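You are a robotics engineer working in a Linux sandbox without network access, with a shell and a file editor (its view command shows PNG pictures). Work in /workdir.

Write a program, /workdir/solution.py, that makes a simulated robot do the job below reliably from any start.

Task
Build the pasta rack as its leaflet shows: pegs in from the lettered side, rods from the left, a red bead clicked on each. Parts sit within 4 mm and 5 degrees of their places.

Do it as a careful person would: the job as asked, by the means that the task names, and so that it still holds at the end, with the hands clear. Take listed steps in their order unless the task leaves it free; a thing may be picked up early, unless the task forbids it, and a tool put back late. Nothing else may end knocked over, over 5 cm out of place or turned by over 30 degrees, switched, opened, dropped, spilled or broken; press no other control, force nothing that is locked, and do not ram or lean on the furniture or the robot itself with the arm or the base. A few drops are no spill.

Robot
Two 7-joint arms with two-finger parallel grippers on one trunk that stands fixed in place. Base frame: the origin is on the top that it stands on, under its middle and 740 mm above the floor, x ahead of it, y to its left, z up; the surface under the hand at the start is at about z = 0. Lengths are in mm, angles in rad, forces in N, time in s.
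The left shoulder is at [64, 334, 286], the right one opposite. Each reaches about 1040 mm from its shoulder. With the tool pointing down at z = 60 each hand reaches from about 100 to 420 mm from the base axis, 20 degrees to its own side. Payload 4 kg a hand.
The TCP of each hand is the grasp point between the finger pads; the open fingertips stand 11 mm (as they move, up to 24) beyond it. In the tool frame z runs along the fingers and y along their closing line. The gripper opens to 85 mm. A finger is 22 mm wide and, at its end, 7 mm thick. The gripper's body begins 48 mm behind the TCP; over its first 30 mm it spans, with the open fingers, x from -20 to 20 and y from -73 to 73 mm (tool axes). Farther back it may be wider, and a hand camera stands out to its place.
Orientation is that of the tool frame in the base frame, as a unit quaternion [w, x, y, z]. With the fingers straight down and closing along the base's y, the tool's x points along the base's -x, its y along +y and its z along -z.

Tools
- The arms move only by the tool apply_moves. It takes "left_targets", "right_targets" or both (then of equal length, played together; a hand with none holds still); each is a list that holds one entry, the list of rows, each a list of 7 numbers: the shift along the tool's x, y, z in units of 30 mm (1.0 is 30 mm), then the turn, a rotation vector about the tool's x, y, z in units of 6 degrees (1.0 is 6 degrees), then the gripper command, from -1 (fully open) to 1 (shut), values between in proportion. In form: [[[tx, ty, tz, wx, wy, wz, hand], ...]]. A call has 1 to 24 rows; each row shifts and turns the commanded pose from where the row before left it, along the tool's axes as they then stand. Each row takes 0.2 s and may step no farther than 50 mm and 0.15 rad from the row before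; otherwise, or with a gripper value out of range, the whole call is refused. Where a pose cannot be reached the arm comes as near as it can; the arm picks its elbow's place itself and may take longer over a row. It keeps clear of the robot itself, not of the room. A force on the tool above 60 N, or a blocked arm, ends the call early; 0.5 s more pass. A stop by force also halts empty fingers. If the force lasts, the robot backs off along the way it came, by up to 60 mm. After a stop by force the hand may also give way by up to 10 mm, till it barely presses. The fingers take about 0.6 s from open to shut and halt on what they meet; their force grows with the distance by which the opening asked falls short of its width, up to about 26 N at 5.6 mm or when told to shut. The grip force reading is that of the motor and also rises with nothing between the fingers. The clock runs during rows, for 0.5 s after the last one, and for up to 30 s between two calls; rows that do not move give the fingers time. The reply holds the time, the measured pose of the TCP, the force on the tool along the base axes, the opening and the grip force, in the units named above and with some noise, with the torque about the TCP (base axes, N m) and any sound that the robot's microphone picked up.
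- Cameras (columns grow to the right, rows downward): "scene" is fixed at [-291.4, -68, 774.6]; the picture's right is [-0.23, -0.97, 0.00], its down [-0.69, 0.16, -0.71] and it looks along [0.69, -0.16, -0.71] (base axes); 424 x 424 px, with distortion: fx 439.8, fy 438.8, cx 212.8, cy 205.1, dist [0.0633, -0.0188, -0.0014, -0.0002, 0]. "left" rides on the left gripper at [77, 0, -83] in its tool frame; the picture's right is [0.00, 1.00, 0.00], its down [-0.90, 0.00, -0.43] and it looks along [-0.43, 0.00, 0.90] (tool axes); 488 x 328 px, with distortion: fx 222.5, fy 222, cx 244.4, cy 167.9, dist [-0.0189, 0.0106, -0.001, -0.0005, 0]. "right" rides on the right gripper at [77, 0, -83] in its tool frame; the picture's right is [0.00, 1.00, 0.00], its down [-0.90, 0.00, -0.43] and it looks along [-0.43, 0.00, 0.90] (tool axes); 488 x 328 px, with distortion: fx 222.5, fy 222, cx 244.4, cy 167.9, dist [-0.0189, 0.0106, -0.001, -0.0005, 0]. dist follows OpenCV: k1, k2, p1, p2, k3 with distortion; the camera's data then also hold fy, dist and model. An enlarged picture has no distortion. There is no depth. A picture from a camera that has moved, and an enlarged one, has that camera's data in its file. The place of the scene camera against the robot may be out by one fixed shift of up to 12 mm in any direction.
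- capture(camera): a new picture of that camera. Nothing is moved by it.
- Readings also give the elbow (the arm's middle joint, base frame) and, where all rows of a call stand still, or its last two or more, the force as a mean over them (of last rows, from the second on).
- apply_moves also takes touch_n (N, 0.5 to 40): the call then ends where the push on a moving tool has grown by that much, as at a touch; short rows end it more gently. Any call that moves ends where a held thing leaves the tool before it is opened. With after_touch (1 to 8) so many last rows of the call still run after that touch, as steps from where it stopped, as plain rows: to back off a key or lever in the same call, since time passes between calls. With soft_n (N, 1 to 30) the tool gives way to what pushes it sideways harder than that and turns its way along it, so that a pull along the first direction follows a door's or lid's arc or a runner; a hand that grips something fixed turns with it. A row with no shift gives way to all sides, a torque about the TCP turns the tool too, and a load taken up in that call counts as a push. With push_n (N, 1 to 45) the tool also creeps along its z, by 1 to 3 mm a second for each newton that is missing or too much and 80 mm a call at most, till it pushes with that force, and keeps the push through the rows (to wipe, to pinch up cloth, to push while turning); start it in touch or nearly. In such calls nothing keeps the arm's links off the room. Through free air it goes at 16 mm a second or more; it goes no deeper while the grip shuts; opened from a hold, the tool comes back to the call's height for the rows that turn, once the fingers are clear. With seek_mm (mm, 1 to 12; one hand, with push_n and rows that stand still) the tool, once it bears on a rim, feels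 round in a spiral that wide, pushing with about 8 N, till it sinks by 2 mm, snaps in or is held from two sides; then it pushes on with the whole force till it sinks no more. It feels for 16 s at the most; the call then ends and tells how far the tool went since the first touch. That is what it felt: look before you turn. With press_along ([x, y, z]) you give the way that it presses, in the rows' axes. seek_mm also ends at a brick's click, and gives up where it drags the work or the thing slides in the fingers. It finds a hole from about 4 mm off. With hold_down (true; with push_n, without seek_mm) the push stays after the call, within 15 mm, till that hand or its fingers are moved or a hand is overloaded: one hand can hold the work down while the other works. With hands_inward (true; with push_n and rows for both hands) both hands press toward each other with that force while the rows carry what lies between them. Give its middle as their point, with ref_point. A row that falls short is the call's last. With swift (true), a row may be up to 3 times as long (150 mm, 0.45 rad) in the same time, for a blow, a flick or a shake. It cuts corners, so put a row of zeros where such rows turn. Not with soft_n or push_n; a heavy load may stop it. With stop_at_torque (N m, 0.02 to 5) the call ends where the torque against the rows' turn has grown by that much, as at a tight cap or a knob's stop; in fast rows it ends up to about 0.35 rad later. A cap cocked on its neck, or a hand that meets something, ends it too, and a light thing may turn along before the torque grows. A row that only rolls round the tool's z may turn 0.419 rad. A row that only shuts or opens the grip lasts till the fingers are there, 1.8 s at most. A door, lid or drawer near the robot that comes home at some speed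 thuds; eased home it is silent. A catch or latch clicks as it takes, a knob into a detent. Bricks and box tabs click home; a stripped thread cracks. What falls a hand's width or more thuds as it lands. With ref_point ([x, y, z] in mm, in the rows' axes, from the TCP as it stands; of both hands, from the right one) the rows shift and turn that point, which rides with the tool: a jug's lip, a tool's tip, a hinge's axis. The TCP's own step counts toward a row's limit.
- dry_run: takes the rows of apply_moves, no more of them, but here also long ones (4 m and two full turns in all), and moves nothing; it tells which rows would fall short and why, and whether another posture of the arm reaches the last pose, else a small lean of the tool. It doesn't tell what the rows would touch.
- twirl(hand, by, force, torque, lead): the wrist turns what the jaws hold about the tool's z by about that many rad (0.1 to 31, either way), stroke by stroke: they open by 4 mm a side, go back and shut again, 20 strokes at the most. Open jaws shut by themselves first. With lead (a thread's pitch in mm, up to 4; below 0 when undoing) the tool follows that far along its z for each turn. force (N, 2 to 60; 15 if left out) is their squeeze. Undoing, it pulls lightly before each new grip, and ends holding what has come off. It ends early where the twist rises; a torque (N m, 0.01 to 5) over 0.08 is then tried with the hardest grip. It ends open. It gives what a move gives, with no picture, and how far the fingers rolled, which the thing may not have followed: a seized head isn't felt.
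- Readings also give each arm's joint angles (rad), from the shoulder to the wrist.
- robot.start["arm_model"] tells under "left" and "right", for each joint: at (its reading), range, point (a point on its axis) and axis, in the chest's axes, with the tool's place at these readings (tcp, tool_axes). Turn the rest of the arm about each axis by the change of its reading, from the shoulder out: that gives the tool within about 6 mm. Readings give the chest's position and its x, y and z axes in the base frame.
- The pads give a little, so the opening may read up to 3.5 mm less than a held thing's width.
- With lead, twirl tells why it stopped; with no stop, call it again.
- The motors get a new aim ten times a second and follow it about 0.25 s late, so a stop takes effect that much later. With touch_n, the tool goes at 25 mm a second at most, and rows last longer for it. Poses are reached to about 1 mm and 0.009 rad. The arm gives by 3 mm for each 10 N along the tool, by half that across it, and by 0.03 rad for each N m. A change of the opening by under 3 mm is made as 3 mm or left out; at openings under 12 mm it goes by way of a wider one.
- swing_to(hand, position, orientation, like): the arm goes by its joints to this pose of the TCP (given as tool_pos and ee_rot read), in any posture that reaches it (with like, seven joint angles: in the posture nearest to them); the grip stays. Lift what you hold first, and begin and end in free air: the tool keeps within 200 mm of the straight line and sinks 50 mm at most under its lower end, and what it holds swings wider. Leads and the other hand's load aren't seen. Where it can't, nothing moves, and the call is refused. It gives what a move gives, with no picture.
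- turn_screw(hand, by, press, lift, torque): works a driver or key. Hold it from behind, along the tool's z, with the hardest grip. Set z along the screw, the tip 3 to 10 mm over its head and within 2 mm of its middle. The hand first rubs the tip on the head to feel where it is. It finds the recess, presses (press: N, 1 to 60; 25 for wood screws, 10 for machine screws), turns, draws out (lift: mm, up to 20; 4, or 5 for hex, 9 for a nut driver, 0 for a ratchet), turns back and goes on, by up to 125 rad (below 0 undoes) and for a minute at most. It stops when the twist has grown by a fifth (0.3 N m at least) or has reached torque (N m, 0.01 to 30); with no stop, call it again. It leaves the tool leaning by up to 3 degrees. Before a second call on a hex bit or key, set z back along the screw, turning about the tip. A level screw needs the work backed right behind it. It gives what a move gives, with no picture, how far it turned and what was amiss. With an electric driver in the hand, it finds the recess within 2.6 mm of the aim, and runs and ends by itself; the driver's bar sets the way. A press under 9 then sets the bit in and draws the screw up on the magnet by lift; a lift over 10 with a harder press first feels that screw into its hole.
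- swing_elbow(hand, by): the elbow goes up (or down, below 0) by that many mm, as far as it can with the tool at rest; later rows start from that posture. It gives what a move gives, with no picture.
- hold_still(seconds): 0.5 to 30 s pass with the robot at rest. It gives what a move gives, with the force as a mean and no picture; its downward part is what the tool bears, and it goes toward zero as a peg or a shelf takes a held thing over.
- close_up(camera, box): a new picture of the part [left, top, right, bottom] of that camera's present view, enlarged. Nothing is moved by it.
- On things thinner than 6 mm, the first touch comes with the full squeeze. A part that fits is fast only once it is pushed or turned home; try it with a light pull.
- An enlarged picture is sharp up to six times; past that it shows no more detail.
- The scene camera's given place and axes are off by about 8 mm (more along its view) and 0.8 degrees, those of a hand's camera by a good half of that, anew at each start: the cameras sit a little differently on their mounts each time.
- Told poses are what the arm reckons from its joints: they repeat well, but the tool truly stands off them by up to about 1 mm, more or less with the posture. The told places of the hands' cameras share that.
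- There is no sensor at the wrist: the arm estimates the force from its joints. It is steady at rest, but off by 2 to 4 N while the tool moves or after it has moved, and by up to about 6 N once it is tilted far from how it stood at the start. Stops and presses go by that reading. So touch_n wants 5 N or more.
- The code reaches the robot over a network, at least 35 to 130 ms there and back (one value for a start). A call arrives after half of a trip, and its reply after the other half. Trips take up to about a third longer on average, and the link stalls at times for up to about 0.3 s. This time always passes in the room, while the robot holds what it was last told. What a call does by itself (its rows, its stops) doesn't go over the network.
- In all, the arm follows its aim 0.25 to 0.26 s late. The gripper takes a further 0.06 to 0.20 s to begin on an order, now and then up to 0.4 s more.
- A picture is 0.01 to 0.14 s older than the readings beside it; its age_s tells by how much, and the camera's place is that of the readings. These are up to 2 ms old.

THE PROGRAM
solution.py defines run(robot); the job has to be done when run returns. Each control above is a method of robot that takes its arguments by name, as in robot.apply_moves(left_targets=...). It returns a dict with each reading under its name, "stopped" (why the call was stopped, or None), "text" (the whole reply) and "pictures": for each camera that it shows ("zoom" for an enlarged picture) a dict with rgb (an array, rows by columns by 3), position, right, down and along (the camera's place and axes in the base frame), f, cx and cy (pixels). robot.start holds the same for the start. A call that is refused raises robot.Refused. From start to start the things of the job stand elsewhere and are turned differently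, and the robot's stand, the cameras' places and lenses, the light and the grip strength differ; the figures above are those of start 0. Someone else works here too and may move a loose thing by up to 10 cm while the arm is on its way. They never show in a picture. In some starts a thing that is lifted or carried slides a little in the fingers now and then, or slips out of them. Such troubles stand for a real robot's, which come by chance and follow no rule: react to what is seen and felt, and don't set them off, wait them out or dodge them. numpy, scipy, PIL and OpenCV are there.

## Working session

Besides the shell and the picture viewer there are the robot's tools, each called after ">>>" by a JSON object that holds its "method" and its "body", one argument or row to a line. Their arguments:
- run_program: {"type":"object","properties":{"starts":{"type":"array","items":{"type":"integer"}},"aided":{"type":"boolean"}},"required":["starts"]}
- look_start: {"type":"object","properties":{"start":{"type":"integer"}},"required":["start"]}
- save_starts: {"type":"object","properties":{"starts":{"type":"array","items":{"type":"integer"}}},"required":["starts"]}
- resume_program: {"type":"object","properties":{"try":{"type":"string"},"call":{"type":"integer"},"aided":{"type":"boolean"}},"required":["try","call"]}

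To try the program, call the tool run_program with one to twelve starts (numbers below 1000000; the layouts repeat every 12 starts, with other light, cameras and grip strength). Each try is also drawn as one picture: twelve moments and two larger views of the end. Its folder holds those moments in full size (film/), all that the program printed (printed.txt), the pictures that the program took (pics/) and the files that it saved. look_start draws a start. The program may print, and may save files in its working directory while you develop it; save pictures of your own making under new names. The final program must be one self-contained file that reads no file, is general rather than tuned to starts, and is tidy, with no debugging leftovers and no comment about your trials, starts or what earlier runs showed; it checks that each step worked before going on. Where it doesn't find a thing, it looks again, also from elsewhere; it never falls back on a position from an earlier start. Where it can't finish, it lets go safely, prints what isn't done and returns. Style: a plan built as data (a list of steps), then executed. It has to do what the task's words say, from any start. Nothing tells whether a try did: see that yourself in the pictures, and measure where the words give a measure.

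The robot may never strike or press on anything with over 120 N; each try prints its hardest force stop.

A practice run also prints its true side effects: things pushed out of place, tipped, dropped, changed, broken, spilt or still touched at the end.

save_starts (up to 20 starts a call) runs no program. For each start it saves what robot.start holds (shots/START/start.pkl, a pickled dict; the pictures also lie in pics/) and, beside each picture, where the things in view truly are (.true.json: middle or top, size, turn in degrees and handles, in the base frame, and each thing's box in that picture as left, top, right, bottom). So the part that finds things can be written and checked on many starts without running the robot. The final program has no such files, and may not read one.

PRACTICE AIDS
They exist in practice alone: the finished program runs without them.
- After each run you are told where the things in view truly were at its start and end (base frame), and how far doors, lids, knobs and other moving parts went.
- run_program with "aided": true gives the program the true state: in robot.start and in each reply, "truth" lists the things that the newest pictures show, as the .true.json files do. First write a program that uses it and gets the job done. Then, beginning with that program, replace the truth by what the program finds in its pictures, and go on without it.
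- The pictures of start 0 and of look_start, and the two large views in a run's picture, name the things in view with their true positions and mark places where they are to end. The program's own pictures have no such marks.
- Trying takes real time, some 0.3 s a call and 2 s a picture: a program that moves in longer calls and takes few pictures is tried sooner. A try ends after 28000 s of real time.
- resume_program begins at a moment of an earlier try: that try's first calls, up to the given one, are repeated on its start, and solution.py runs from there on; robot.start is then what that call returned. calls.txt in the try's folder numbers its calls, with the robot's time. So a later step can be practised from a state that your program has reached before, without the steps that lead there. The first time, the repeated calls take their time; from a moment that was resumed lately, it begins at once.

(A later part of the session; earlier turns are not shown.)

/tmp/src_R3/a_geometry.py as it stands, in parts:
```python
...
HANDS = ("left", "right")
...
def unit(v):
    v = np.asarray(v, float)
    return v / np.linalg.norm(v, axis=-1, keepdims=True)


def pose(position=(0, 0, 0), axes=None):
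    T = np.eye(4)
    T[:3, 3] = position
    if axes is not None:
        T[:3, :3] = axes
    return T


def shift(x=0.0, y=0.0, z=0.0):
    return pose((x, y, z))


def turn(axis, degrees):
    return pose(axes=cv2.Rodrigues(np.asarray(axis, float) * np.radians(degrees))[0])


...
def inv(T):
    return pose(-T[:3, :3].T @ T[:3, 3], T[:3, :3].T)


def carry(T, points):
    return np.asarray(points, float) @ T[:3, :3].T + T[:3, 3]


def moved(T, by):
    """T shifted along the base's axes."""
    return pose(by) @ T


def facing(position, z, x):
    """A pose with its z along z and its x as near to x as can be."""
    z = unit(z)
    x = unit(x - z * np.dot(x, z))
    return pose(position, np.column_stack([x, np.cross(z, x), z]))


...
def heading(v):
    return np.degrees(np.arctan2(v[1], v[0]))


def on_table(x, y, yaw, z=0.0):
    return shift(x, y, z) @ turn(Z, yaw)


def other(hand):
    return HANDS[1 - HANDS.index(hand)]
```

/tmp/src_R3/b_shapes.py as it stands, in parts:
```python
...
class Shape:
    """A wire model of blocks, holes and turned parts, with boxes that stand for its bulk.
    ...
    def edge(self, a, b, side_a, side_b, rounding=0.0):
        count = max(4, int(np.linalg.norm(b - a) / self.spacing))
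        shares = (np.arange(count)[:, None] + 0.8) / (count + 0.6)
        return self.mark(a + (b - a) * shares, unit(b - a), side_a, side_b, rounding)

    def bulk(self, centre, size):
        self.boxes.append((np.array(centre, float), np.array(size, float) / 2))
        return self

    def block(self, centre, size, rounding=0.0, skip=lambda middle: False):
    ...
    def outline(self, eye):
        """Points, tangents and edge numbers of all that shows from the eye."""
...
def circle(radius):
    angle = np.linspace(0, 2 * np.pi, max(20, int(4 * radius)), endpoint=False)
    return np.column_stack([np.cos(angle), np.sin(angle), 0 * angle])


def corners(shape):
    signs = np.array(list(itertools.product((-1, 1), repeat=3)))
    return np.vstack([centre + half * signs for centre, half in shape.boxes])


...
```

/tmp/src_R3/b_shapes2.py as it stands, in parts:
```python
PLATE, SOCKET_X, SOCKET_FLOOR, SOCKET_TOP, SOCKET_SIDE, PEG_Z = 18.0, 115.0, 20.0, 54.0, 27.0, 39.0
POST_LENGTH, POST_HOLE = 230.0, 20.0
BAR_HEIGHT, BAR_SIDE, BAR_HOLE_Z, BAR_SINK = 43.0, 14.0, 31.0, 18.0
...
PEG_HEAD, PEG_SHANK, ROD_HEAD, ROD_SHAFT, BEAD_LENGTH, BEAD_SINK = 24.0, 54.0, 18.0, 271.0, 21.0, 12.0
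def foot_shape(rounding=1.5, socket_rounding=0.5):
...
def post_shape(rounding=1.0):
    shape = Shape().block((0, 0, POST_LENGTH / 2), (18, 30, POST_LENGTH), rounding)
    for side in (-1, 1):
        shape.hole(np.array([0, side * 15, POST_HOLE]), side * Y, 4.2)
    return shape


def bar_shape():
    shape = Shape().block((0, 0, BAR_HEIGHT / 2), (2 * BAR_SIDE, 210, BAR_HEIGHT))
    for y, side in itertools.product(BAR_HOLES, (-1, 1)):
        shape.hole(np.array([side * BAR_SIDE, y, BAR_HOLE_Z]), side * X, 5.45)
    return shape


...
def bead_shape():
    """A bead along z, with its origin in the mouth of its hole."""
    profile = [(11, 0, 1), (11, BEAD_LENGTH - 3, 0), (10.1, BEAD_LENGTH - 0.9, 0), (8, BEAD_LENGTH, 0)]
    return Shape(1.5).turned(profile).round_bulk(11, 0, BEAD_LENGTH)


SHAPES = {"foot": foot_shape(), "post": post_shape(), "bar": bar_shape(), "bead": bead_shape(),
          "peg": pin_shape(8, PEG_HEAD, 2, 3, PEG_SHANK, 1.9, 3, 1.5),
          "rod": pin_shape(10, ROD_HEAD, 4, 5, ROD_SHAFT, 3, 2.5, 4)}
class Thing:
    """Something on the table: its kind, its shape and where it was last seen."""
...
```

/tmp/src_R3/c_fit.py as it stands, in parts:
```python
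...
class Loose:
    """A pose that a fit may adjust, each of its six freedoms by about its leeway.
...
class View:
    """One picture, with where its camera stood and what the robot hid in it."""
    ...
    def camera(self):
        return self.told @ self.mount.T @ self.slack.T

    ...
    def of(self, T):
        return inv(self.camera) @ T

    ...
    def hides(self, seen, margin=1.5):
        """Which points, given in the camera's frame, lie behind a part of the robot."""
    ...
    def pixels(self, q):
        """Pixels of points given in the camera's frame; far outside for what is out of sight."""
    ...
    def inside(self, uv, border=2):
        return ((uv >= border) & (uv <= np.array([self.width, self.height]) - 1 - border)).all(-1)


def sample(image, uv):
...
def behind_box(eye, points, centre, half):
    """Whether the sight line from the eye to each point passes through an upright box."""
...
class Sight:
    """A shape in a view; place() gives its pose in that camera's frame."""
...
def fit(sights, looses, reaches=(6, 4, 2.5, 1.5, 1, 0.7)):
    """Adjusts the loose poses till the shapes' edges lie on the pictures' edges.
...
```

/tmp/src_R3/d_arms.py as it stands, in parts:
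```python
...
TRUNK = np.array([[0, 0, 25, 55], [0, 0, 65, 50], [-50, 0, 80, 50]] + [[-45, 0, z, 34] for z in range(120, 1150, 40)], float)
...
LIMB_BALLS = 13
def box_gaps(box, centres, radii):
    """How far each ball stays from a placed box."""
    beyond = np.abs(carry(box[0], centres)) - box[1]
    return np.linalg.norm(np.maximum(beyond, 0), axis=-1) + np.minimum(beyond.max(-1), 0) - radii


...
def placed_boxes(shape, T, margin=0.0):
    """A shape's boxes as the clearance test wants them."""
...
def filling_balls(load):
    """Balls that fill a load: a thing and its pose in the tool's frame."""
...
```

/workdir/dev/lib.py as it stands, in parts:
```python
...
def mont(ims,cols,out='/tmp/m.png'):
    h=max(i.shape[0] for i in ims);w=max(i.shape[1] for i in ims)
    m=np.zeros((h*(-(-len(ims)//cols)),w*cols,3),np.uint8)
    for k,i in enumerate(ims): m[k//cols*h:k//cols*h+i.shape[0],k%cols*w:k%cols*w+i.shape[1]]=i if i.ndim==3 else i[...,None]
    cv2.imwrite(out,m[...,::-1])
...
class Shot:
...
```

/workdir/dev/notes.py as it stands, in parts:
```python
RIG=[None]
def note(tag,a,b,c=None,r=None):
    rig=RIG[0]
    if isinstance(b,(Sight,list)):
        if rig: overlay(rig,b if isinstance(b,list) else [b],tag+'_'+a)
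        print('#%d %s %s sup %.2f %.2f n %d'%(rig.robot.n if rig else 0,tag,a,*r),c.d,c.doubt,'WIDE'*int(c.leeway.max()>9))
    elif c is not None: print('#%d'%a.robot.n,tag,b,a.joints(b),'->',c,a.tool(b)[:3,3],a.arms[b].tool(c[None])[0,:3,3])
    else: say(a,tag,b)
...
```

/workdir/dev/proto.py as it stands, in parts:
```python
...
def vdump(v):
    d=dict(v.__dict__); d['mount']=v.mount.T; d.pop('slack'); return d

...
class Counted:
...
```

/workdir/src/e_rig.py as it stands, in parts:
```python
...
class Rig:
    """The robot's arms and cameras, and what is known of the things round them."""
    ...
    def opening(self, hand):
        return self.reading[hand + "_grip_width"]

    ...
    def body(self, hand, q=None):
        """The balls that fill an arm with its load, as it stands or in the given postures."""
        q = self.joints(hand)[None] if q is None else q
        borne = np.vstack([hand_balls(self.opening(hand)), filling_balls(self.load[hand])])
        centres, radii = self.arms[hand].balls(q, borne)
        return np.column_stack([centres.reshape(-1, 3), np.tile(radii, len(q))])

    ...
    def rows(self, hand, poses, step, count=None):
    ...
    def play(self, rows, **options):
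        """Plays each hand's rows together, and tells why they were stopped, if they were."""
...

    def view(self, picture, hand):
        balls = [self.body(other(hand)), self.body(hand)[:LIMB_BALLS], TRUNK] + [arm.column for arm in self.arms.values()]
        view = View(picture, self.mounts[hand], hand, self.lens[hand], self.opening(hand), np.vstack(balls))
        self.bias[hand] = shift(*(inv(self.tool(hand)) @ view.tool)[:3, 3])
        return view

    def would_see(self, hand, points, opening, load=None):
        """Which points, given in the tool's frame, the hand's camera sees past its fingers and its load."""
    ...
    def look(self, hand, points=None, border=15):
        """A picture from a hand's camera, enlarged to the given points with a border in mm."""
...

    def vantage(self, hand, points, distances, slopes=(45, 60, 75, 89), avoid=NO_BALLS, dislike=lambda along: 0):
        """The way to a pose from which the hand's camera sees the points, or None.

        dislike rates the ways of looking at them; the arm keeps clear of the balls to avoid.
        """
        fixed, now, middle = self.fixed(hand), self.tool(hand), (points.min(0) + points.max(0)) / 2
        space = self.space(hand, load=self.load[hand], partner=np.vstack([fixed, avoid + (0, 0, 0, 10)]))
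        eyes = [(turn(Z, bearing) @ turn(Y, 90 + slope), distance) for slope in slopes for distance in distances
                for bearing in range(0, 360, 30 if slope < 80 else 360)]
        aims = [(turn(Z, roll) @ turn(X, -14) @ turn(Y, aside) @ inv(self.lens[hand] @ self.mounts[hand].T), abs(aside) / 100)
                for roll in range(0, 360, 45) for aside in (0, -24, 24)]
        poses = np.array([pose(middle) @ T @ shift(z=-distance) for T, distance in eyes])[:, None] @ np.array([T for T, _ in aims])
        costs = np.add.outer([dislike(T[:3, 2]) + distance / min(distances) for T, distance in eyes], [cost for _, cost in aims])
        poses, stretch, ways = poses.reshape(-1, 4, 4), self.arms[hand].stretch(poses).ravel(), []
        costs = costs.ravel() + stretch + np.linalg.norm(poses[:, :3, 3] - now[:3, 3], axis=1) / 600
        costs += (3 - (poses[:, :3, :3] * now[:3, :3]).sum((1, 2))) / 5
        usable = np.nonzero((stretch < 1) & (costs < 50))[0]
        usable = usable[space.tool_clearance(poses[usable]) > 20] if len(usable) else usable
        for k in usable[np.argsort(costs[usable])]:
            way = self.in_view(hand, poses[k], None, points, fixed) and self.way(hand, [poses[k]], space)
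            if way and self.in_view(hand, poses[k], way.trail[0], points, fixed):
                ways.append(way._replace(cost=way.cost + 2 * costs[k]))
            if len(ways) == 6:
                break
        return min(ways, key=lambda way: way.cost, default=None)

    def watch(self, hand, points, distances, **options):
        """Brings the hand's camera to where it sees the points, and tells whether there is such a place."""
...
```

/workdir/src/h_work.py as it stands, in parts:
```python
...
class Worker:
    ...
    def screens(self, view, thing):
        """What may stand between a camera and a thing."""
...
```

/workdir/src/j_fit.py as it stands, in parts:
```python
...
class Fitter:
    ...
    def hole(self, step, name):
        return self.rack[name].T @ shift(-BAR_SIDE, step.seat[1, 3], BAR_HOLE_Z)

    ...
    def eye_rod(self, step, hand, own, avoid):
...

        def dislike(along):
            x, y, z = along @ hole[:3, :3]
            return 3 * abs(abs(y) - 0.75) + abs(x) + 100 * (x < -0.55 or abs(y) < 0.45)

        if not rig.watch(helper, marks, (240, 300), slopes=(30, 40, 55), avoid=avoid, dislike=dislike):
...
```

View /tmp/m.png

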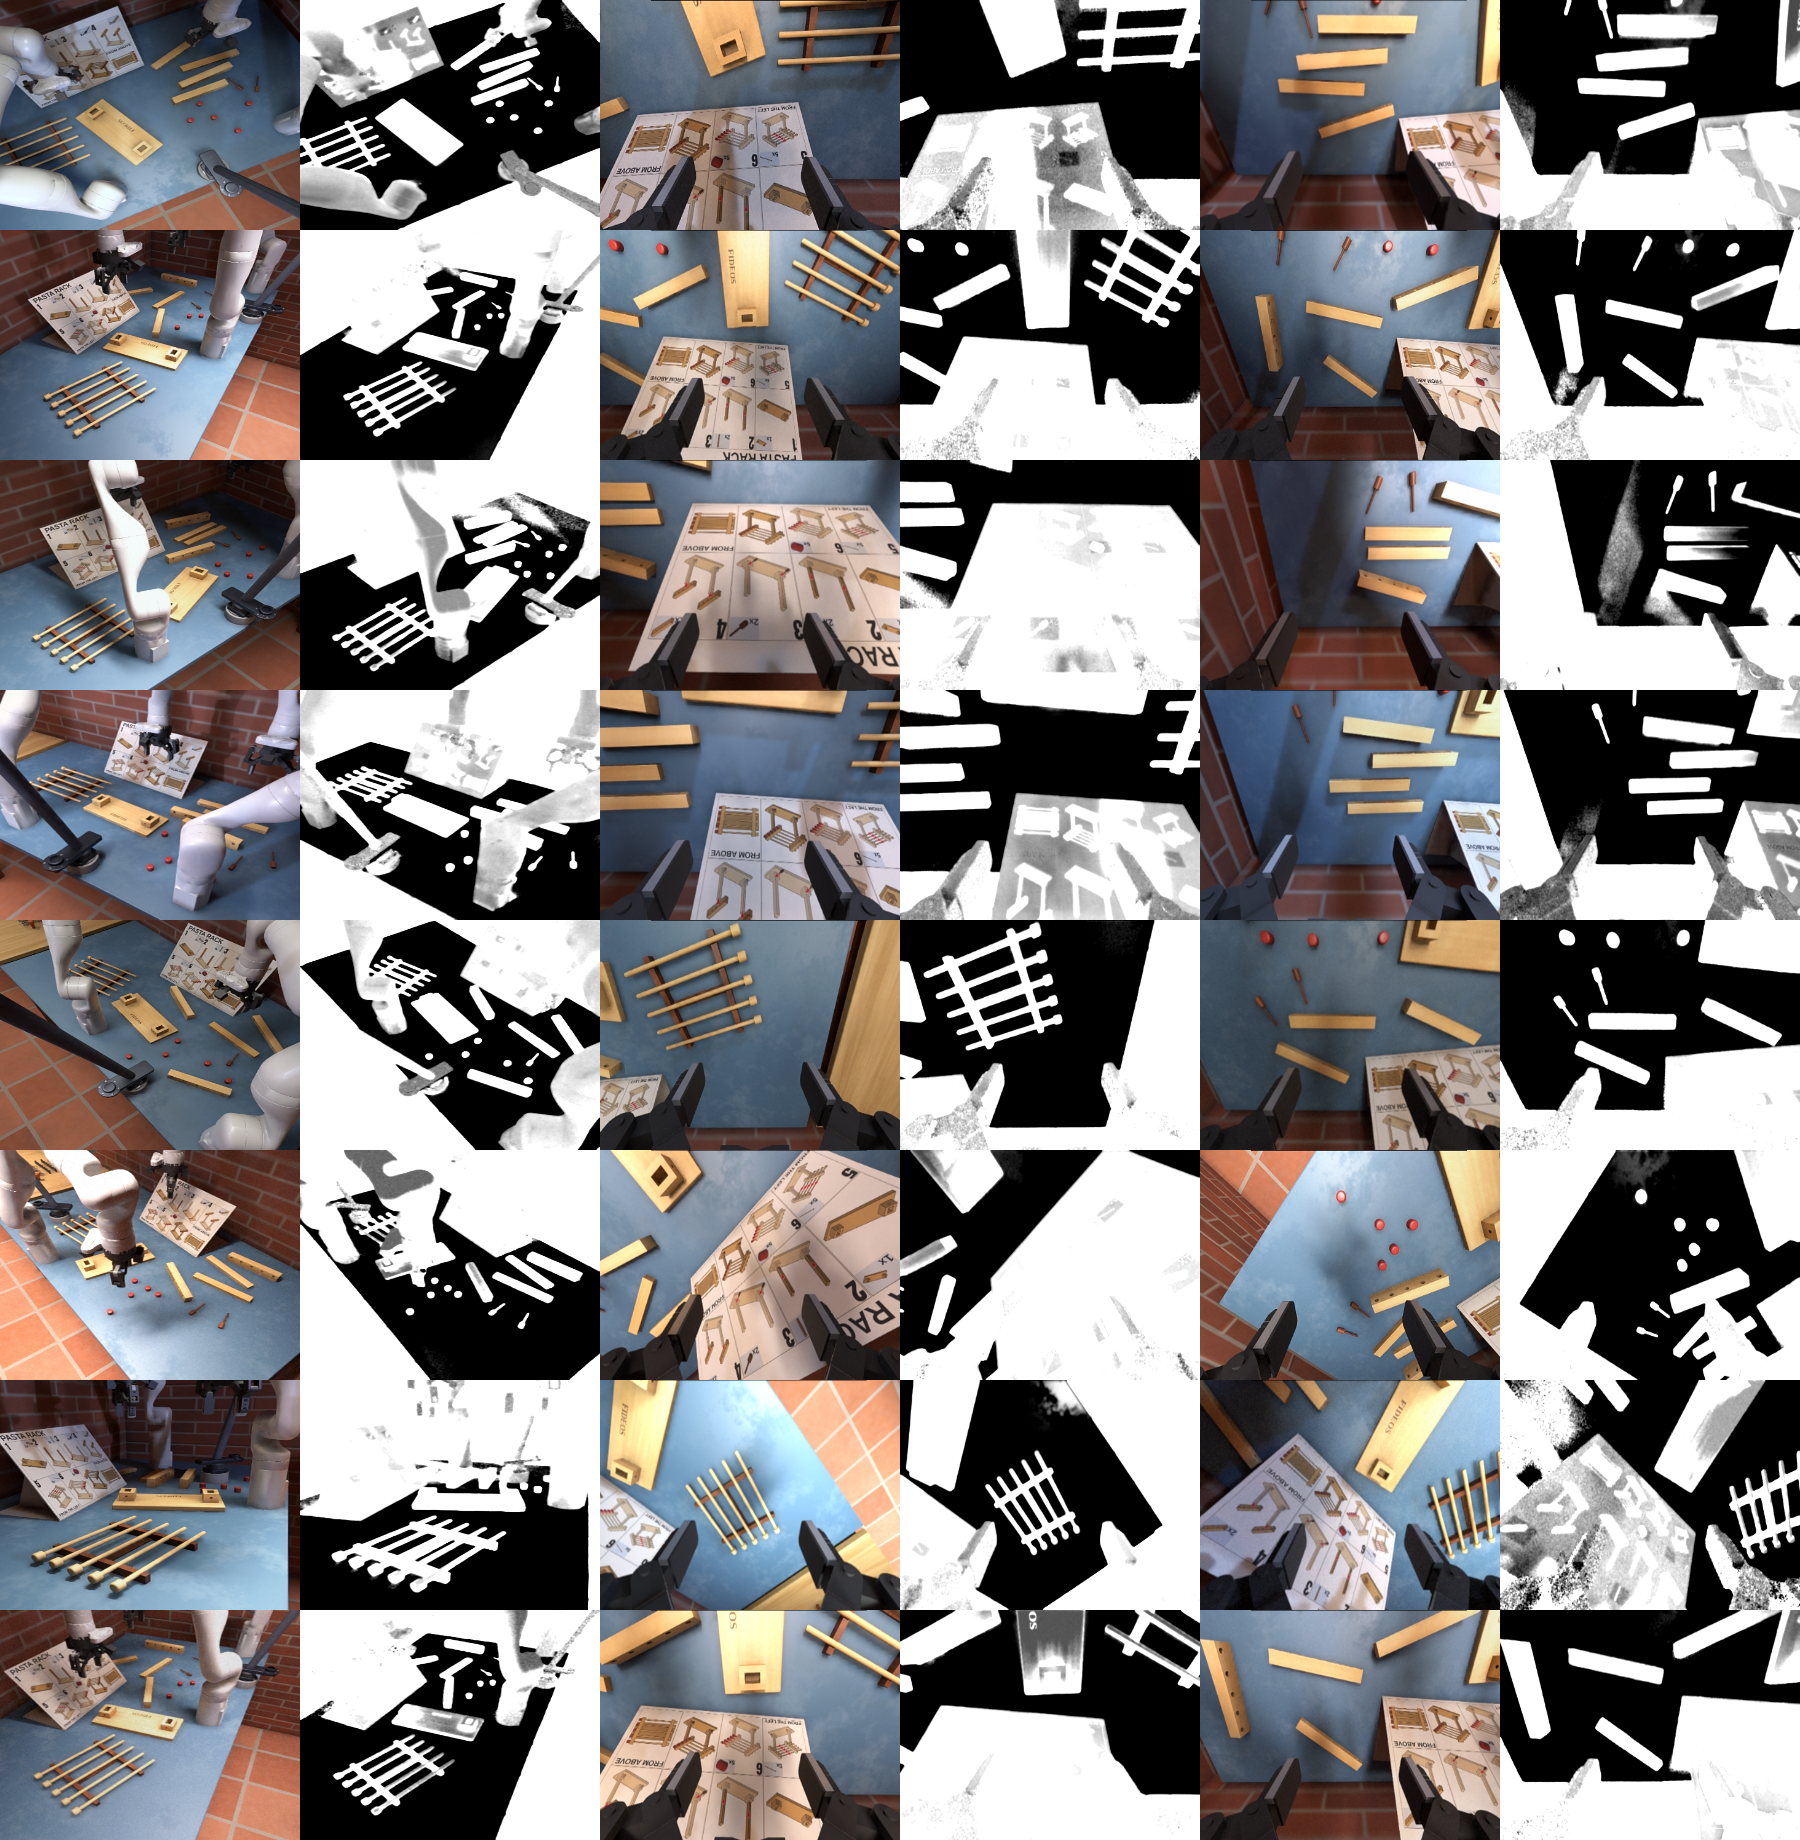

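```bash
cd /workdir; cat > src/g_chart.py <<'E'


# ------------------------------------------------------------------ charting the table

CELL, CORNER, CHART = 3.0, np.array([-420.0, -1080.0]), (528, 720)
PLOTS = CORNER + CELL * (4 * np.stack(np.indices(np.array(CHART) // 4), -1) + 1.5)


def off_colour(rgb):
    """For each pixel, how surely it shows wood or red, and how surely anything but the blue table."""
    red, green, blue = np.log(cv2.GaussianBlur(rgb.astype(np.float32), (0, 0), 0.7) + 8).transpose(2, 0, 1)
    table = blue - red > min(0.15, np.percentile(blue - red, 90))
    warm = np.clip((np.median((blue - red)[table]) - 0.25 - (blue - red)) / 0.5, 0, 1)
    pale = np.clip((np.median((green - red)[table]) - 0.08 - (green - red)) / 0.15, 0, 1)
    return np.dstack([warm, np.maximum(warm, pale)])


def regard(view, z, screens):
    """Where each plot, at height z, lies in a view, and how well it shows there past the robot and the screens."""
    points = np.dstack([PLOTS, np.full(PLOTS.shape[:2], z)])
    seen, eye = carry(inv(view.camera), points), view.camera[:3, 3]
    uv = view.pixels(seen)
    shows = view.inside(uv)
    hidden = view.hides(seen[shows], 3)
    for thing in screens:
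        for frame, half, _ in placed_boxes(thing.shape, thing.T, 3):
            hidden |= behind_box(carry(frame, eye), carry(frame, points[shows]), 0, half)
    shows[shows] = ~hidden
    distance = np.linalg.norm(seen, axis=-1)
    return uv, cv2.erode(shows.astype(np.uint8), np.ones((3, 3))) * ((eye[2] - z) / distance) ** 2 * (500 / distance) ** 2


def layer(views, z, screens=()):
    """Maps of the plane at height z: the two shares of off colour, and how well each cell was seen."""
    total, weight = np.zeros((*CHART, 2), np.float32), np.zeros(CHART, np.float32)
    for view in views:
        uv, worth = (cv2.resize(a.astype(np.float32), CHART[::-1], interpolation=how)
                     for a, how in zip(regard(view, z, screens), (cv2.INTER_LINEAR, cv2.INTER_NEAREST)))
        total += cv2.remap(off_colour(view.rgb), uv, None, cv2.INTER_LINEAR) * worth[..., None]
        weight += worth
    return total / (weight[..., None] + 1e-6), weight


def table_sides(views):
    """The four sides of as much of the table as was seen, as (outward normal, offset); the robot's side comes first."""
    shares, weight = layer(views, 0)
    table = cv2.morphologyEx(((shares[..., 1] < 0.4) & (weight > 0)).astype(np.uint8), cv2.MORPH_OPEN, np.ones((9, 9)))
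    _, labels, stats, _ = cv2.connectedComponentsWithStats(table)
    table = (table > 0) & (stats[:, cv2.CC_STAT_AREA] > 2000)[labels]
    beyond = cv2.dilate(((shares[..., 1] > 0.6) & (weight > 0)).astype(np.uint8), np.ones((7, 7))) > 0
    cells, rim = (CORNER + CELL * np.argwhere(mask) for mask in (table, table & beyond))

    def sides(angle):
        normals = turn(Z, angle)[:2, :2].T
        normals = np.vstack([normals, -normals])
        return normals, np.percentile(cells[::17] @ normals.T, 99.8, axis=0)

    def agreement(angle):
        normals, offsets = sides(angle)
        return np.exp(-((rim @ normals.T - offsets) / 15) ** 2).sum()

    normals, offsets = sides(max(np.arange(0, 90, 0.5), key=agreement))
    across = np.argmin(offsets[:2] + offsets[2:])
    near = across if normals[across, 0] < 0 else across + 2
    return [(np.r_[normals[k % 4], 0], offsets[k % 4] + 3) for k in range(near, near + 4)]
E
python3 - <<'E'
import re
p='/workdir/src/e_rig.py'; s=open(p).read()
s=s.replace('''    def view(self, picture, hand):
        balls = [self.body(other(hand)), self.body(hand)[:LIMB_BALLS], TRUNK] + [arm.column for arm in self.arms.values()]
        view = View(picture, self.mounts[hand], hand, self.lens[hand], self.opening(hand), np.vstack(balls))
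''','''    def view(self, picture, hand):
        """The view for a picture just taken, by a hand's camera or else by the fixed one."""
        balls = [self.body(h)[:LIMB_BALLS if h == hand else None] for h in HANDS] + [TRUNK] + [arm.column for arm in self.arms.values()]
        if hand not in HANDS:
            return View(picture, Loose(pose(), np.zeros(6)), balls=np.vstack(balls))
        view = View(picture, self.mounts[hand], hand, self.lens[hand], self.opening(hand), np.vstack(balls))
''')
open(p,'w').write(s)
E
cat > /tmp/t2.py <<'E'
exec(open('/workdir/dev/lib.py').read())
ims=[]
for s in list(range(24))+[24,35,36,47,48,59,60,71]:
    rig=Rig(Shot(s)); t=time.time(); views=[rig.view(p,c) for c,p in rig.reading['pictures'].items()]
    sd=table_sides(views); print(s,[(round(heading(n)),round(o)) for n,o in sd],round(time.time()-t,1))
    sh,w=layer(views,0); im=np.dstack([sh[...,1]*255,sh[...,0]*255,(w>0)*120]).astype(np.uint8).copy()
    P=lambda p:tuple(int(a) for a in ((p[:2]-CORNER)/CELL)[::-1])
    for k,(n,o) in enumerate(sd): d=np.cross(n,Z); cv2.line(im,P(n*o-2000*d),P(n*o+2000*d),(0,255,0) if k==0 else (255,255,255),3)
    for c in ((60,334),(60,-334),(0,0)): cv2.circle(im,P(np.array(c)),17,(0,255,255),3)
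    ims.append(cv2.resize(im[::-1,::-1],None,fx=.42,fy=.42,interpolation=cv2.INTER_AREA))
mont(ims,6)
E
python3 /tmp/t2.py
```

```text
0 [(-135, 247), (-45, 1191), (45, 542), (135, -18)] 0.2
1 [(-180, 54), (-90, 588), (0, 741), (90, 822)] 0.2
2 [(180, 64), (-90, 684), (0, 748), (90, 695)] 0.2
3 [(-179, 49), (-89, 580), (1, 745), (91, 696)] 0.2
4 [(179, 59), (-91, 568), (-1, 745), (89, 797)] 0.2
5 [(179, 68), (-91, 376), (-1, 737), (89, 1037)] 0.2
6 [(-180, 39), (-90, 693), (0, 744), (90, 696)] 0.2
7 [(-179, 81), (-88, 513), (2, 746), (92, 1039)] 0.2
8 [(179, 97), (-91, 461), (-1, 731), (89, 992)] 0.2
9 [(180, 41), (-90, 586), (0, 749), (90, 805)] 0.2
10 [(-180, 56), (-90, 695), (0, 739), (90, 751)] 0.2
11 [(136, 241), (-134, 400), (-44, 572), (46, 1101)] 0.2
12 [(-134, 276), (-44, 1172), (46, 533), (136, 120)] 0.2
13 [(180, 42), (-90, 551), (0, 740), (90, 885)] 0.2
14 [(180, 35), (-90, 686), (0, 775), (90, 813)] 0.2
15 [(180, 38), (-90, 569), (0, 745), (90, 721)] 0.2
16 [(-180, 45), (-90, 594), (0, 743), (90, 887)] 0.1
17 [(-178, 6), (-88, 459), (2, 754), (92, 963)] 0.2
18 [(-180, 55), (-90, 701), (0, 741), (90, 760)] 0.2
19 [(-180, 97), (-90, 412), (0, 698), (90, 1027)] 0.2
20 [(-180, 54), (-90, 470), (0, 744), (90, 1001)] 0.2
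21 [(180, 51), (-90, 575), (0, 741), (90, 786)] 0.2
22 [(-180, 59), (-90, 681), (0, 736), (90, 669)] 0.2
23 [(136, 261), (-134, 380), (-44, 542), (46, 1080)] 0.2
24 [(-135, 258), (-45, 1177), (45, 544), (135, 56)] 0.2
35 [(134, 255), (-136, 326), (-46, 544), (44, 1104)] 0.2
36 [(-135, 253), (-45, 1182), (45, 538), (135, -305)] 0.2
47 [(134, 269), (-136, 264), (-46, 537), (44, 1080)] 0.2
48 [(-136, 250), (-46, 1193), (44, 549), (134, -296)] 0.1
59 [(135, 256), (-135, -69), (-45, 418), (45, 1084)] 0.1
60 [(-132, 298), (-42, 1183), (48, 526), (138, 249)] 0.2
71 [(136, 250), (-134, 340), (-44, 557), (46, 1132)] 0.2
```

View /tmp/m.png

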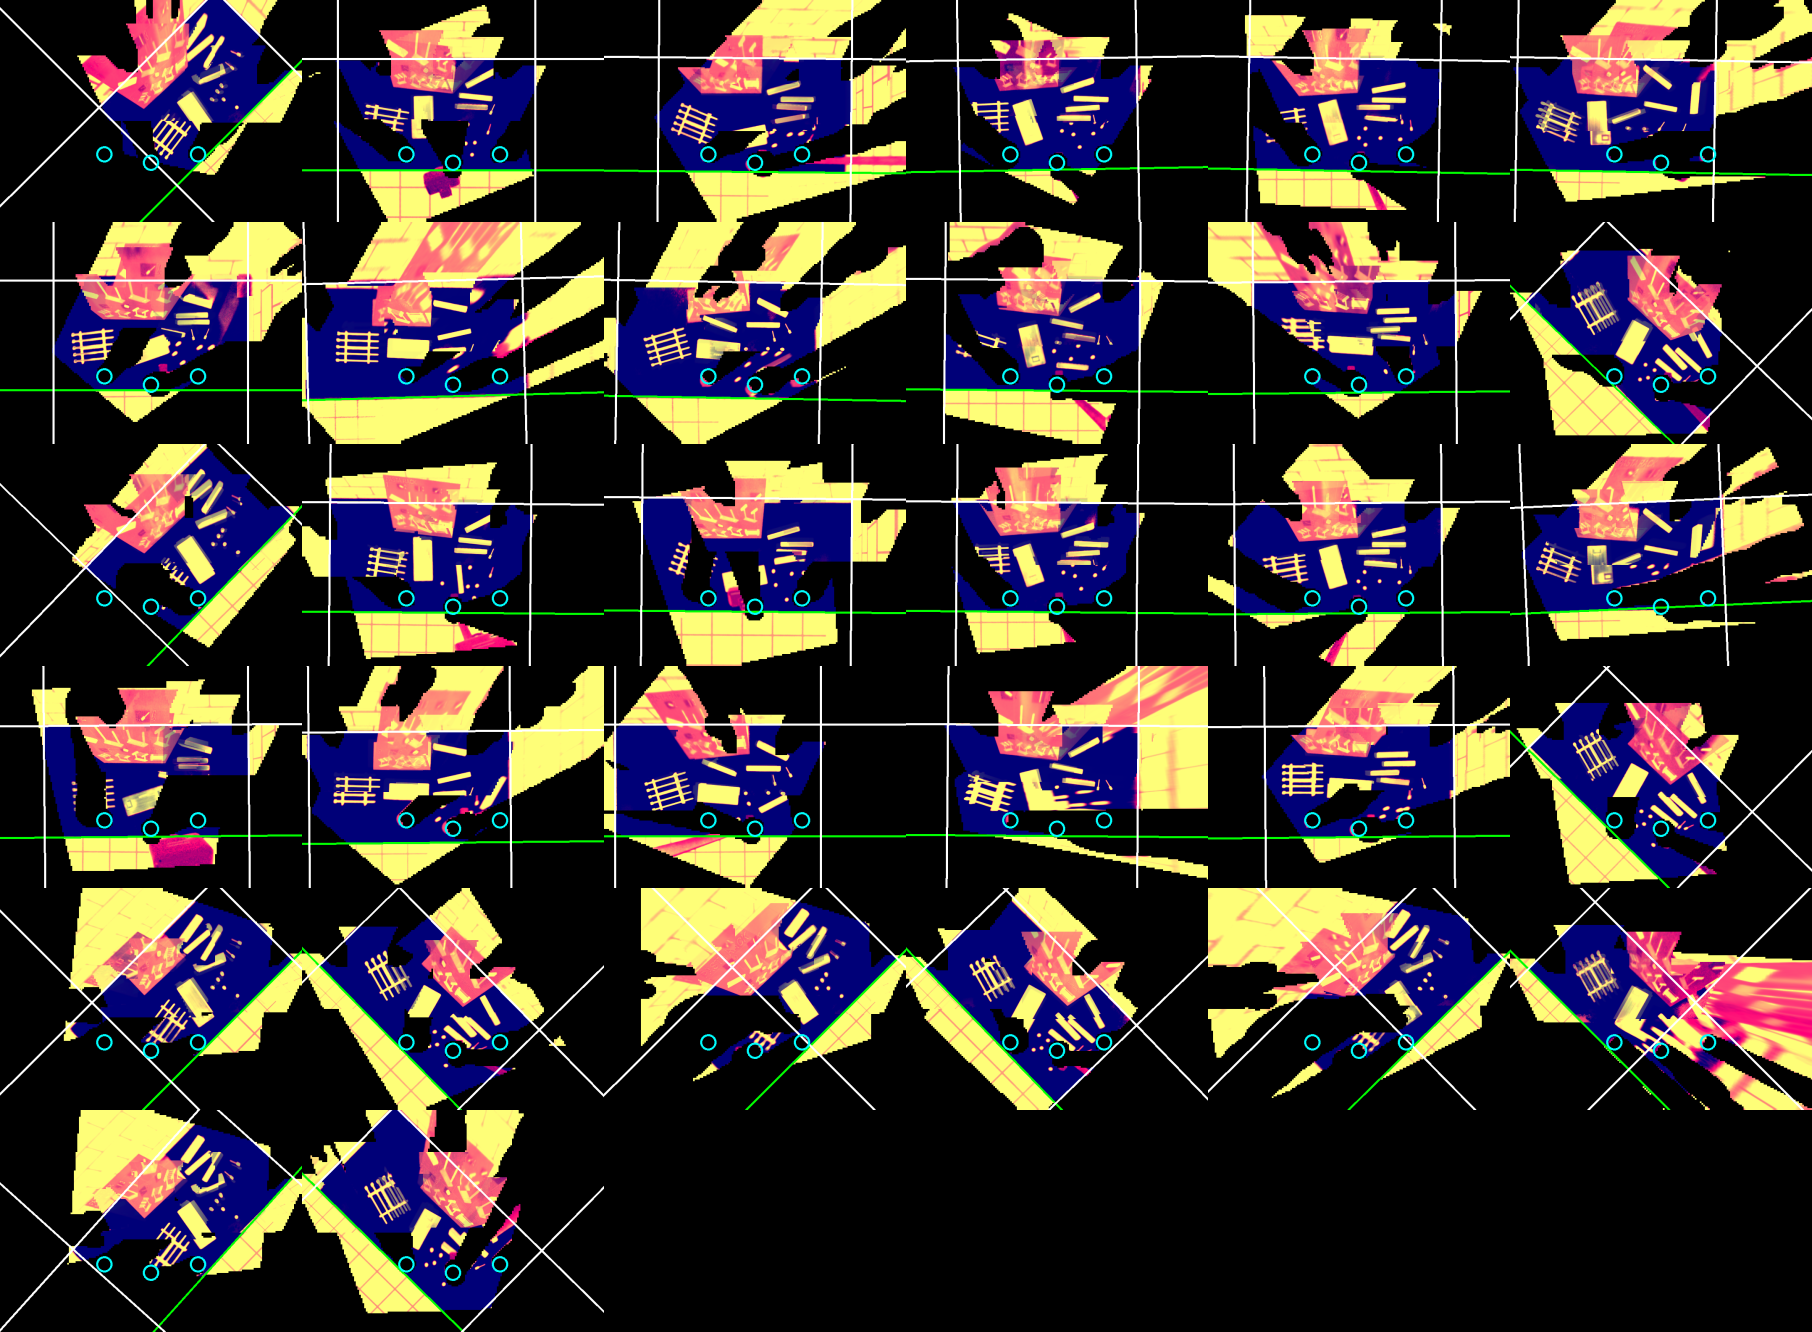

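```bash
cd /workdir; python3 - <<'E'
p='/workdir/src/b_shapes2.py'; s=open(p).read()
s=s.replace('''SHAPES = {"foot": foot_shape(), "post": post_shape(), "bar": bar_shape(), "bead": bead_shape(),
''','''def rest_shape():
    """The stand on which the rods come, two rails and a spine; the rods lie along x."""
    shape = Shape(6).block((-80, 0, 7), (14, 220, 14)).block((80, 0, 7), (14, 220, 14))
    return shape.bulk((0, 0, 4), (160, 20, 8))


def leaflet_shape(width=420, depth=193, height=265):
    """A card folded like a tent, with its ridge along x."""
    shape = Shape(12)
    for low in np.arange(6) / 6:
        shape.bulk((0, 0, (low + 1 / 12) * height), (width, depth * (1 - low), height / 6))
    ridge, end = height * Z, width / 2 * X
    for side in (-1, 1):
        hem, normal = side * depth / 2 * Y, unit((0, side * height, depth / 2))
        for a, b in ((hem - end, hem + end), (hem - end, ridge - end), (hem + end, ridge + end), (ridge - end, ridge + end)):
            shape.edge(a, b, normal, normal)
    return shape


SHAPES = {"foot": foot_shape(), "post": post_shape(), "bar": bar_shape(), "bead": bead_shape(),
          "rest": rest_shape(), "leaflet": leaflet_shape(),
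''')
open(p,'w').write(s)

p='/workdir/src/e_rig.py'; s=open(p).read()
s=s.replace('''dislike=lambda along: 0):
        """The way to a pose from which the hand's camera sees the points, or None.

        dislike rates the ways of looking at them; the arm keeps clear of the balls to avoid.
''','''dislike=lambda axes: 0):
        """The way to a pose from which the hand's camera sees the points, or None.

        dislike rates the camera's axes, many at once; the arm keeps clear of the balls to avoid.
''')
s=s.replace('''[dislike(T[:3, 2]) + distance / min(distances) for T, distance in eyes]''','''[distance / min(distances) for _, distance in eyes]''')
s=s.replace('''        costs += (3 - (poses[:, :3, :3] * now[:3, :3]).sum((1, 2))) / 5
''','''        costs += (3 - (poses[:, :3, :3] * now[:3, :3]).sum((1, 2))) / 5 + dislike((poses @ self.lens[hand])[:, :3, :3], unit(
            middle - (poses @ self.lens[hand])[:, :3, 3]))
''')
s=s.replace("dislike=lambda axes: 0","dislike=lambda axes, along: 0").replace("dislike rates the camera's axes, many at once;","dislike rates the camera's axes and its lines of sight, many at once;")
open(p,'w').write(s)
p='/workdir/src/j_fit.py'; s=open(p).read()
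s=s.replace('''        def dislike(along):
            x, y, z = along @ hole[:3, :3]
            return 3 * abs(abs(y) - 0.75) + abs(x) + 100 * (x < -0.55 or abs(y) < 0.45)
''','''        def dislike(axes, along):
            x, y, z = (along @ hole[:3, :3]).T
            return 3 * abs(abs(y) - 0.75) + abs(x) + 100 * ((x < -0.55) | (abs(y) < 0.45))
''')
open(p,'w').write(s)
E
cat >> src/g_chart.py <<'E'


# ------------------------------------------------------------------ finding things in the charts

Lie = namedtuple("Lie", "T z period handicap")
LYING = facing((0, 0, 0), X, Z)
LIES = {"leaflet": [Lie(pose(), 10, 180, 0)], "foot": [Lie(pose(), 16, 180, 0)], "rest": [Lie(pose(), 7, 180, 0)],
        "rod": [Lie(shift(z=18.5) @ LYING, 18.5, 360, 0), Lie(shift(z=10) @ turn(Y, 1.06) @ LYING, 8, 360, 0.04)],
        "bar": [Lie(pose(), 40, 180, 0), Lie(shift(z=BAR_SIDE) @ LYING, 26, 180, 0.04)],
        "post": [Lie(shift(z=9) @ LYING, 16, 180, 0), Lie(shift(z=15) @ turn(X, 90) @ LYING, 28, 180, 0.04)],
        "bead": [Lie(pose(), 16, 1, 0), Lie(shift(z=11) @ LYING, 11, 360, 0.08)],
        "peg": [Lie(shift(z=8) @ LYING, 8, 360, 0)]}


def section(thing, z, points):
    """Which of the points on the table lie under the thing's section at height z."""
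    points = carry(inv(thing.T), np.concatenate([points, np.full((*points.shape[:-1], 1), z)], -1))
    if thing.shape.rounds:
        return np.any([(np.linalg.norm(points[..., :2], axis=-1) < radius) & (points[..., 2] > low) & (points[..., 2] < high)
                       for radius, low, high in thing.shape.rounds], 0)
    return np.any([(np.abs(points - centre) < half).all(-1) for centre, half in thing.shape.boxes], 0)


def hints(kind, lie, shares, count):
    """The likeliest poses of a thing that lies like that, where its section is filled and has bare table round it."""
    rest = moved(lie.T, -Thing(kind, lie.T).middle * (1, 1, 0))
    radius = np.linalg.norm(carry(rest, corners(SHAPES[kind]))[:, :2], axis=1).max()
    reach = int(radius / CELL) + 6
    cells = CELL * (np.stack(np.indices((2 * reach + 1,) * 2), -1) - reach)
    best, yaws = np.full(CHART, -9, np.float32), np.zeros(CHART)
    for yaw in np.arange(0, lie.period, min(300 / radius, 15)):
        inside = section(Thing(kind, turn(Z, yaw) @ rest), lie.z, cells)
        away = cv2.distanceTransform((~inside).astype(np.uint8), cv2.DIST_L2, 3) * CELL
        ring = (away > 4) & (away < 13)
        score = cv2.filter2D(shares, -1, (2 * inside / inside.sum() - ring / ring.sum()).astype(np.float32)) - 1
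        yaws[score > best], best = yaw, np.maximum(score, best)
    found = []
    while len(found) < count and best.max() > 0.1:
        cell = np.unravel_index(best.argmax(), CHART)
        T = on_table(*(CORNER + CELL * np.array(cell)), yaws[cell]) @ rest
        found.append((best[cell], T))
        taken = section(Thing(kind, T), lie.z, CORNER + CELL * np.stack(np.indices(CHART), -1))
        best[cv2.dilate(taken.astype(np.uint8), np.ones((9, 9))) > 0] = -9
        best[cell] = -9
    return found


def best_views(views, thing, count):
    """The views that show most of a thing's outline, and show it largest."""
    def worth(view):
        seen = carry(view.of(thing.T), thing.shape.outline(inv(view.of(thing.T))[:3, 3])[0][::4])
        shows = view.inside(view.pixels(seen), 4) & ~view.hides(seen)
        return shows.mean() ** 2 * view.f[0] / np.linalg.norm(view.camera[:3, 3] - thing.middle)
    return sorted(views, key=worth)[::-1][:count]


def screens_for(view, thing, things):
    return [(t.shape, lambda t=t: view.of(t.T), -0.3) for t in things if t is not thing]


def overlap(a, b):
    """How deep two things reach into each other."""
    balls = filling_balls((a, a.T))
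    return -min(box_gaps(box, balls[:, :3], balls[:, 3]).min() for box in placed_boxes(b.shape, b.T))


def candidates(kind, count, views, known, sides):
    """Things of a kind that the views may show, each with a mark for how well it fits them."""
    found, tall = [], [t for t in known if t.kind == "leaflet"]
    cells = CORNER + CELL * np.stack(np.indices(CHART), -1)
    table = np.all([cells @ normal[:2] < offset for normal, offset in sides], 0)
    for lie in LIES[kind]:
        shares, weight = layer(views, lie.z, tall)
        shares = np.where((weight > 0) & table, shares[..., int(kind == "leaflet")], 0.4).astype(np.float32)
        for score, T in hints(kind, lie, shares, count + 4):
            thing = Thing(kind, T)
            if any(overlap(thing, t) > 9 for t in known):
                continue
            chosen, pivot = best_views(views, thing, 4), pose(thing.middle)
            for yaw in (0, 180)[:1 + (lie.period == 360)]:
                loose = Loose(pivot @ turn(Z, yaw) @ inv(pivot) @ T, (8, 8, 0, 0, 0, 20 if kind == "bead" else 4), pivot)
                result = fit([Sight(view, thing.shape, lambda view=view: view.of(loose.T), screens_for(view, thing, known))
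                              for view in chosen], [loose], (9, 6, 4, 2.5, 1.5))
                found.append((score + (result.support + result.weakest) / 2 - lie.handicap, Thing(kind, loose.T), score, result))
    return found


Tell = namedtuple("Tell", "flip patches")
TELLS = {"foot": Tell(turn(Z, 180), [((0, -40, PLATE), 55 * X, 16 * Y)]),
         "post": Tell(shift(z=POST_LENGTH) @ turn(X, 180), [((0, side * 15, POST_HOLE), side * 9 * Z, 6.5 * X) for side in (-1, 1)]),
         "bar": Tell(shift(z=BAR_HEIGHT) @ turn(X, 180), [((side * BAR_SIDE, 0, BAR_HOLE_Z), side * 98 * Y, 5 * Z) for side in (-1, 1)]),
         "bead": Tell(shift(z=BEAD_LENGTH) @ turn(X, 180), [((0, 0, 0), 7 * Y, 7 * X)])}


def marked(view, thing, T, things):
    """How dark a thing's holes or letters are in a view, on each patch that would show them if it lay at T."""
    darkness = []
    for centre, a, b in TELLS[thing.kind].patches:
        shares = np.stack(np.meshgrid(*(np.linspace(-1, 1, 2 * int(np.linalg.norm(v)) + 1) for v in (a, b))), -1).reshape(-1, 2)
        points, eye = carry(T, centre + shares @ (a, b)), view.camera[:3, 3]
        seen = carry(inv(view.camera), points)
        shows = view.inside(view.pixels(seen)) & ~view.hides(seen)
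        for frame, half, _ in (box for t in things if t is not thing for box in placed_boxes(t.shape, t.T, 1)):
            shows &= ~behind_box(carry(frame, eye), carry(frame, points), 0, half)
        slant = unit(eye - points.mean(0)) @ T[:3, :3] @ unit(np.cross(a, b))
        if shows.mean() > 0.85 and slant > 0.35 and slant * view.f[0] / seen[:, 2].mean() > 0.6:
            low, high = np.percentile(sample(view.rgb, view.pixels(seen[shows])).sum(-1), (5, 75))
            darkness.append(1 - low / (high + 1))
    return darkness
E
cat > src/i_survey.py <<'E'


# ------------------------------------------------------------------ surveying the table

STOCK = {"leaflet": 1, "foot": 1, "rest": 1, "rod": 5, "bar": 2, "post": 2, "bead": 5, "peg": 2}


def slab(height):
    """Stands for whatever may be on the table, as long as that isn't known."""
    return Thing("slab", pose(), Shape().bulk((1190, 0, height / 2), (2000, 4000, height)))


class Surveyor:
    """Looks round, finds the things on the table and learns how the cameras sit."""

    def __init__(self, rig):
        self.rig = rig

    def bound(self, views, doubt):
        """Takes all sides of the table but the robot's own for walls, which can't be where the arms are."""
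        rig, sides = self.rig, table_sides(views)
        balls = np.vstack([rig.body(hand) for hand in HANDS] + [arm.column for arm in rig.arms.values()])
        rig.edges = sides
        rig.walls = [(normal, max(offset - doubt, (balls[:, :3] @ normal + balls[:, 3]).max() + 14)) for normal, offset in sides[1:]]

    def peer(self, points, distances, hands=HANDS, **options):
        """A view of the points from the free hand that is best placed for it, or None."""
        rig = self.rig
        for hand in sorted(hands, key=lambda hand: np.linalg.norm(points.mean(0) - rig.arms[hand].shoulder - 200 * X)):
            try:
                if hand not in rig.busy and rig.watch(hand, points, distances, **options):
                    return rig.look(hand, points if len(points) > 1 else None, 40)
            except Trouble as trouble:
                note("peer %s" % trouble, rig, hand)
        return None

    def look_round(self, views, wanted, rough=()):
        """Adds views from above till the wanted plots on the table have each shown in two of them."""
        rig, tried = self.rig, np.zeros(PLOTS.shape[:2], bool)
        tall = [t for t in rig.things if t.kind == "leaflet"]
        near = np.min([np.linalg.norm(PLOTS - arm.shoulder[:2], axis=-1) for arm in rig.arms.values()], 0)
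        wanted = wanted & (near > 70) & (near < 900) & (np.linalg.norm(PLOTS + (20, 0), axis=-1) > 85)
        cover = sum(np.minimum(regard(view, 10, tall)[1], 0.5) for view in views)
        for _ in range(16):
            table = np.all([PLOTS @ normal[:2] < offset - 20 for normal, offset in rig.edges], 0)
            lack = np.clip(0.85 - cover, 0, 1) * (wanted & table & ~tried)
            lack = cv2.GaussianBlur(lack * (1 + 0.2 * rig.random.random(lack.shape)), (0, 0), 7) * (lack > 0)
            if lack.max() < 0.1:
                break
            spot = PLOTS[np.unravel_index(lack.argmax(), lack.shape)]
            tried |= np.linalg.norm(PLOTS - spot, axis=-1) < 110
            view = self.peer(np.array([(*spot, 10)]), (470, 560), slopes=(89, 75, 62), dislike=lambda axes, along: 6 + 6 * along[:, 2])
            print("round", spot, lack.max().round(2), view and (view.hand, view.camera[:3, 3]), rig.reading["clock"])
            if view:
                views.append(view)
                cover = cover + np.minimum(regard(view, 10, tall)[1], 0.5)
                if rough:
                    self.bound(views + rough, 30)
        return views
E
cat > dev/y1.py <<'E'
def run(robot):
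    robot=Counted(robot); rig=Rig(robot); RIG[0]=rig; S=Surveyor(rig); t0=time.process_time()
    first=[rig.view(p,c) for c,p in robot.start['pictures'].items()]
    S.bound(first,30); print([(round(heading(n)),round(o)) for n,o in rig.walls])
    rig.play({h:rig.rows(h,[moved(rig.aim[h],max(350-rig.aim[h][2,3],0)*Z)],30,4) for h in HANDS})
    rig.things=[slab(275)]
    views=S.look_round([v for v in first if v.hand],True,[v for v in first if not v.hand])
    print([(round(heading(n)),round(o)) for n,o in rig.edges],'cpu',time.process_time()-t0)
    pickle.dump((robot.start,[vdump(v) for v in views],rig.reading),open('views.pkl','wb'))
E
dev/build.sh dev/proto.py dev/notes.py dev/y1.py
```

```text
(no output)
```

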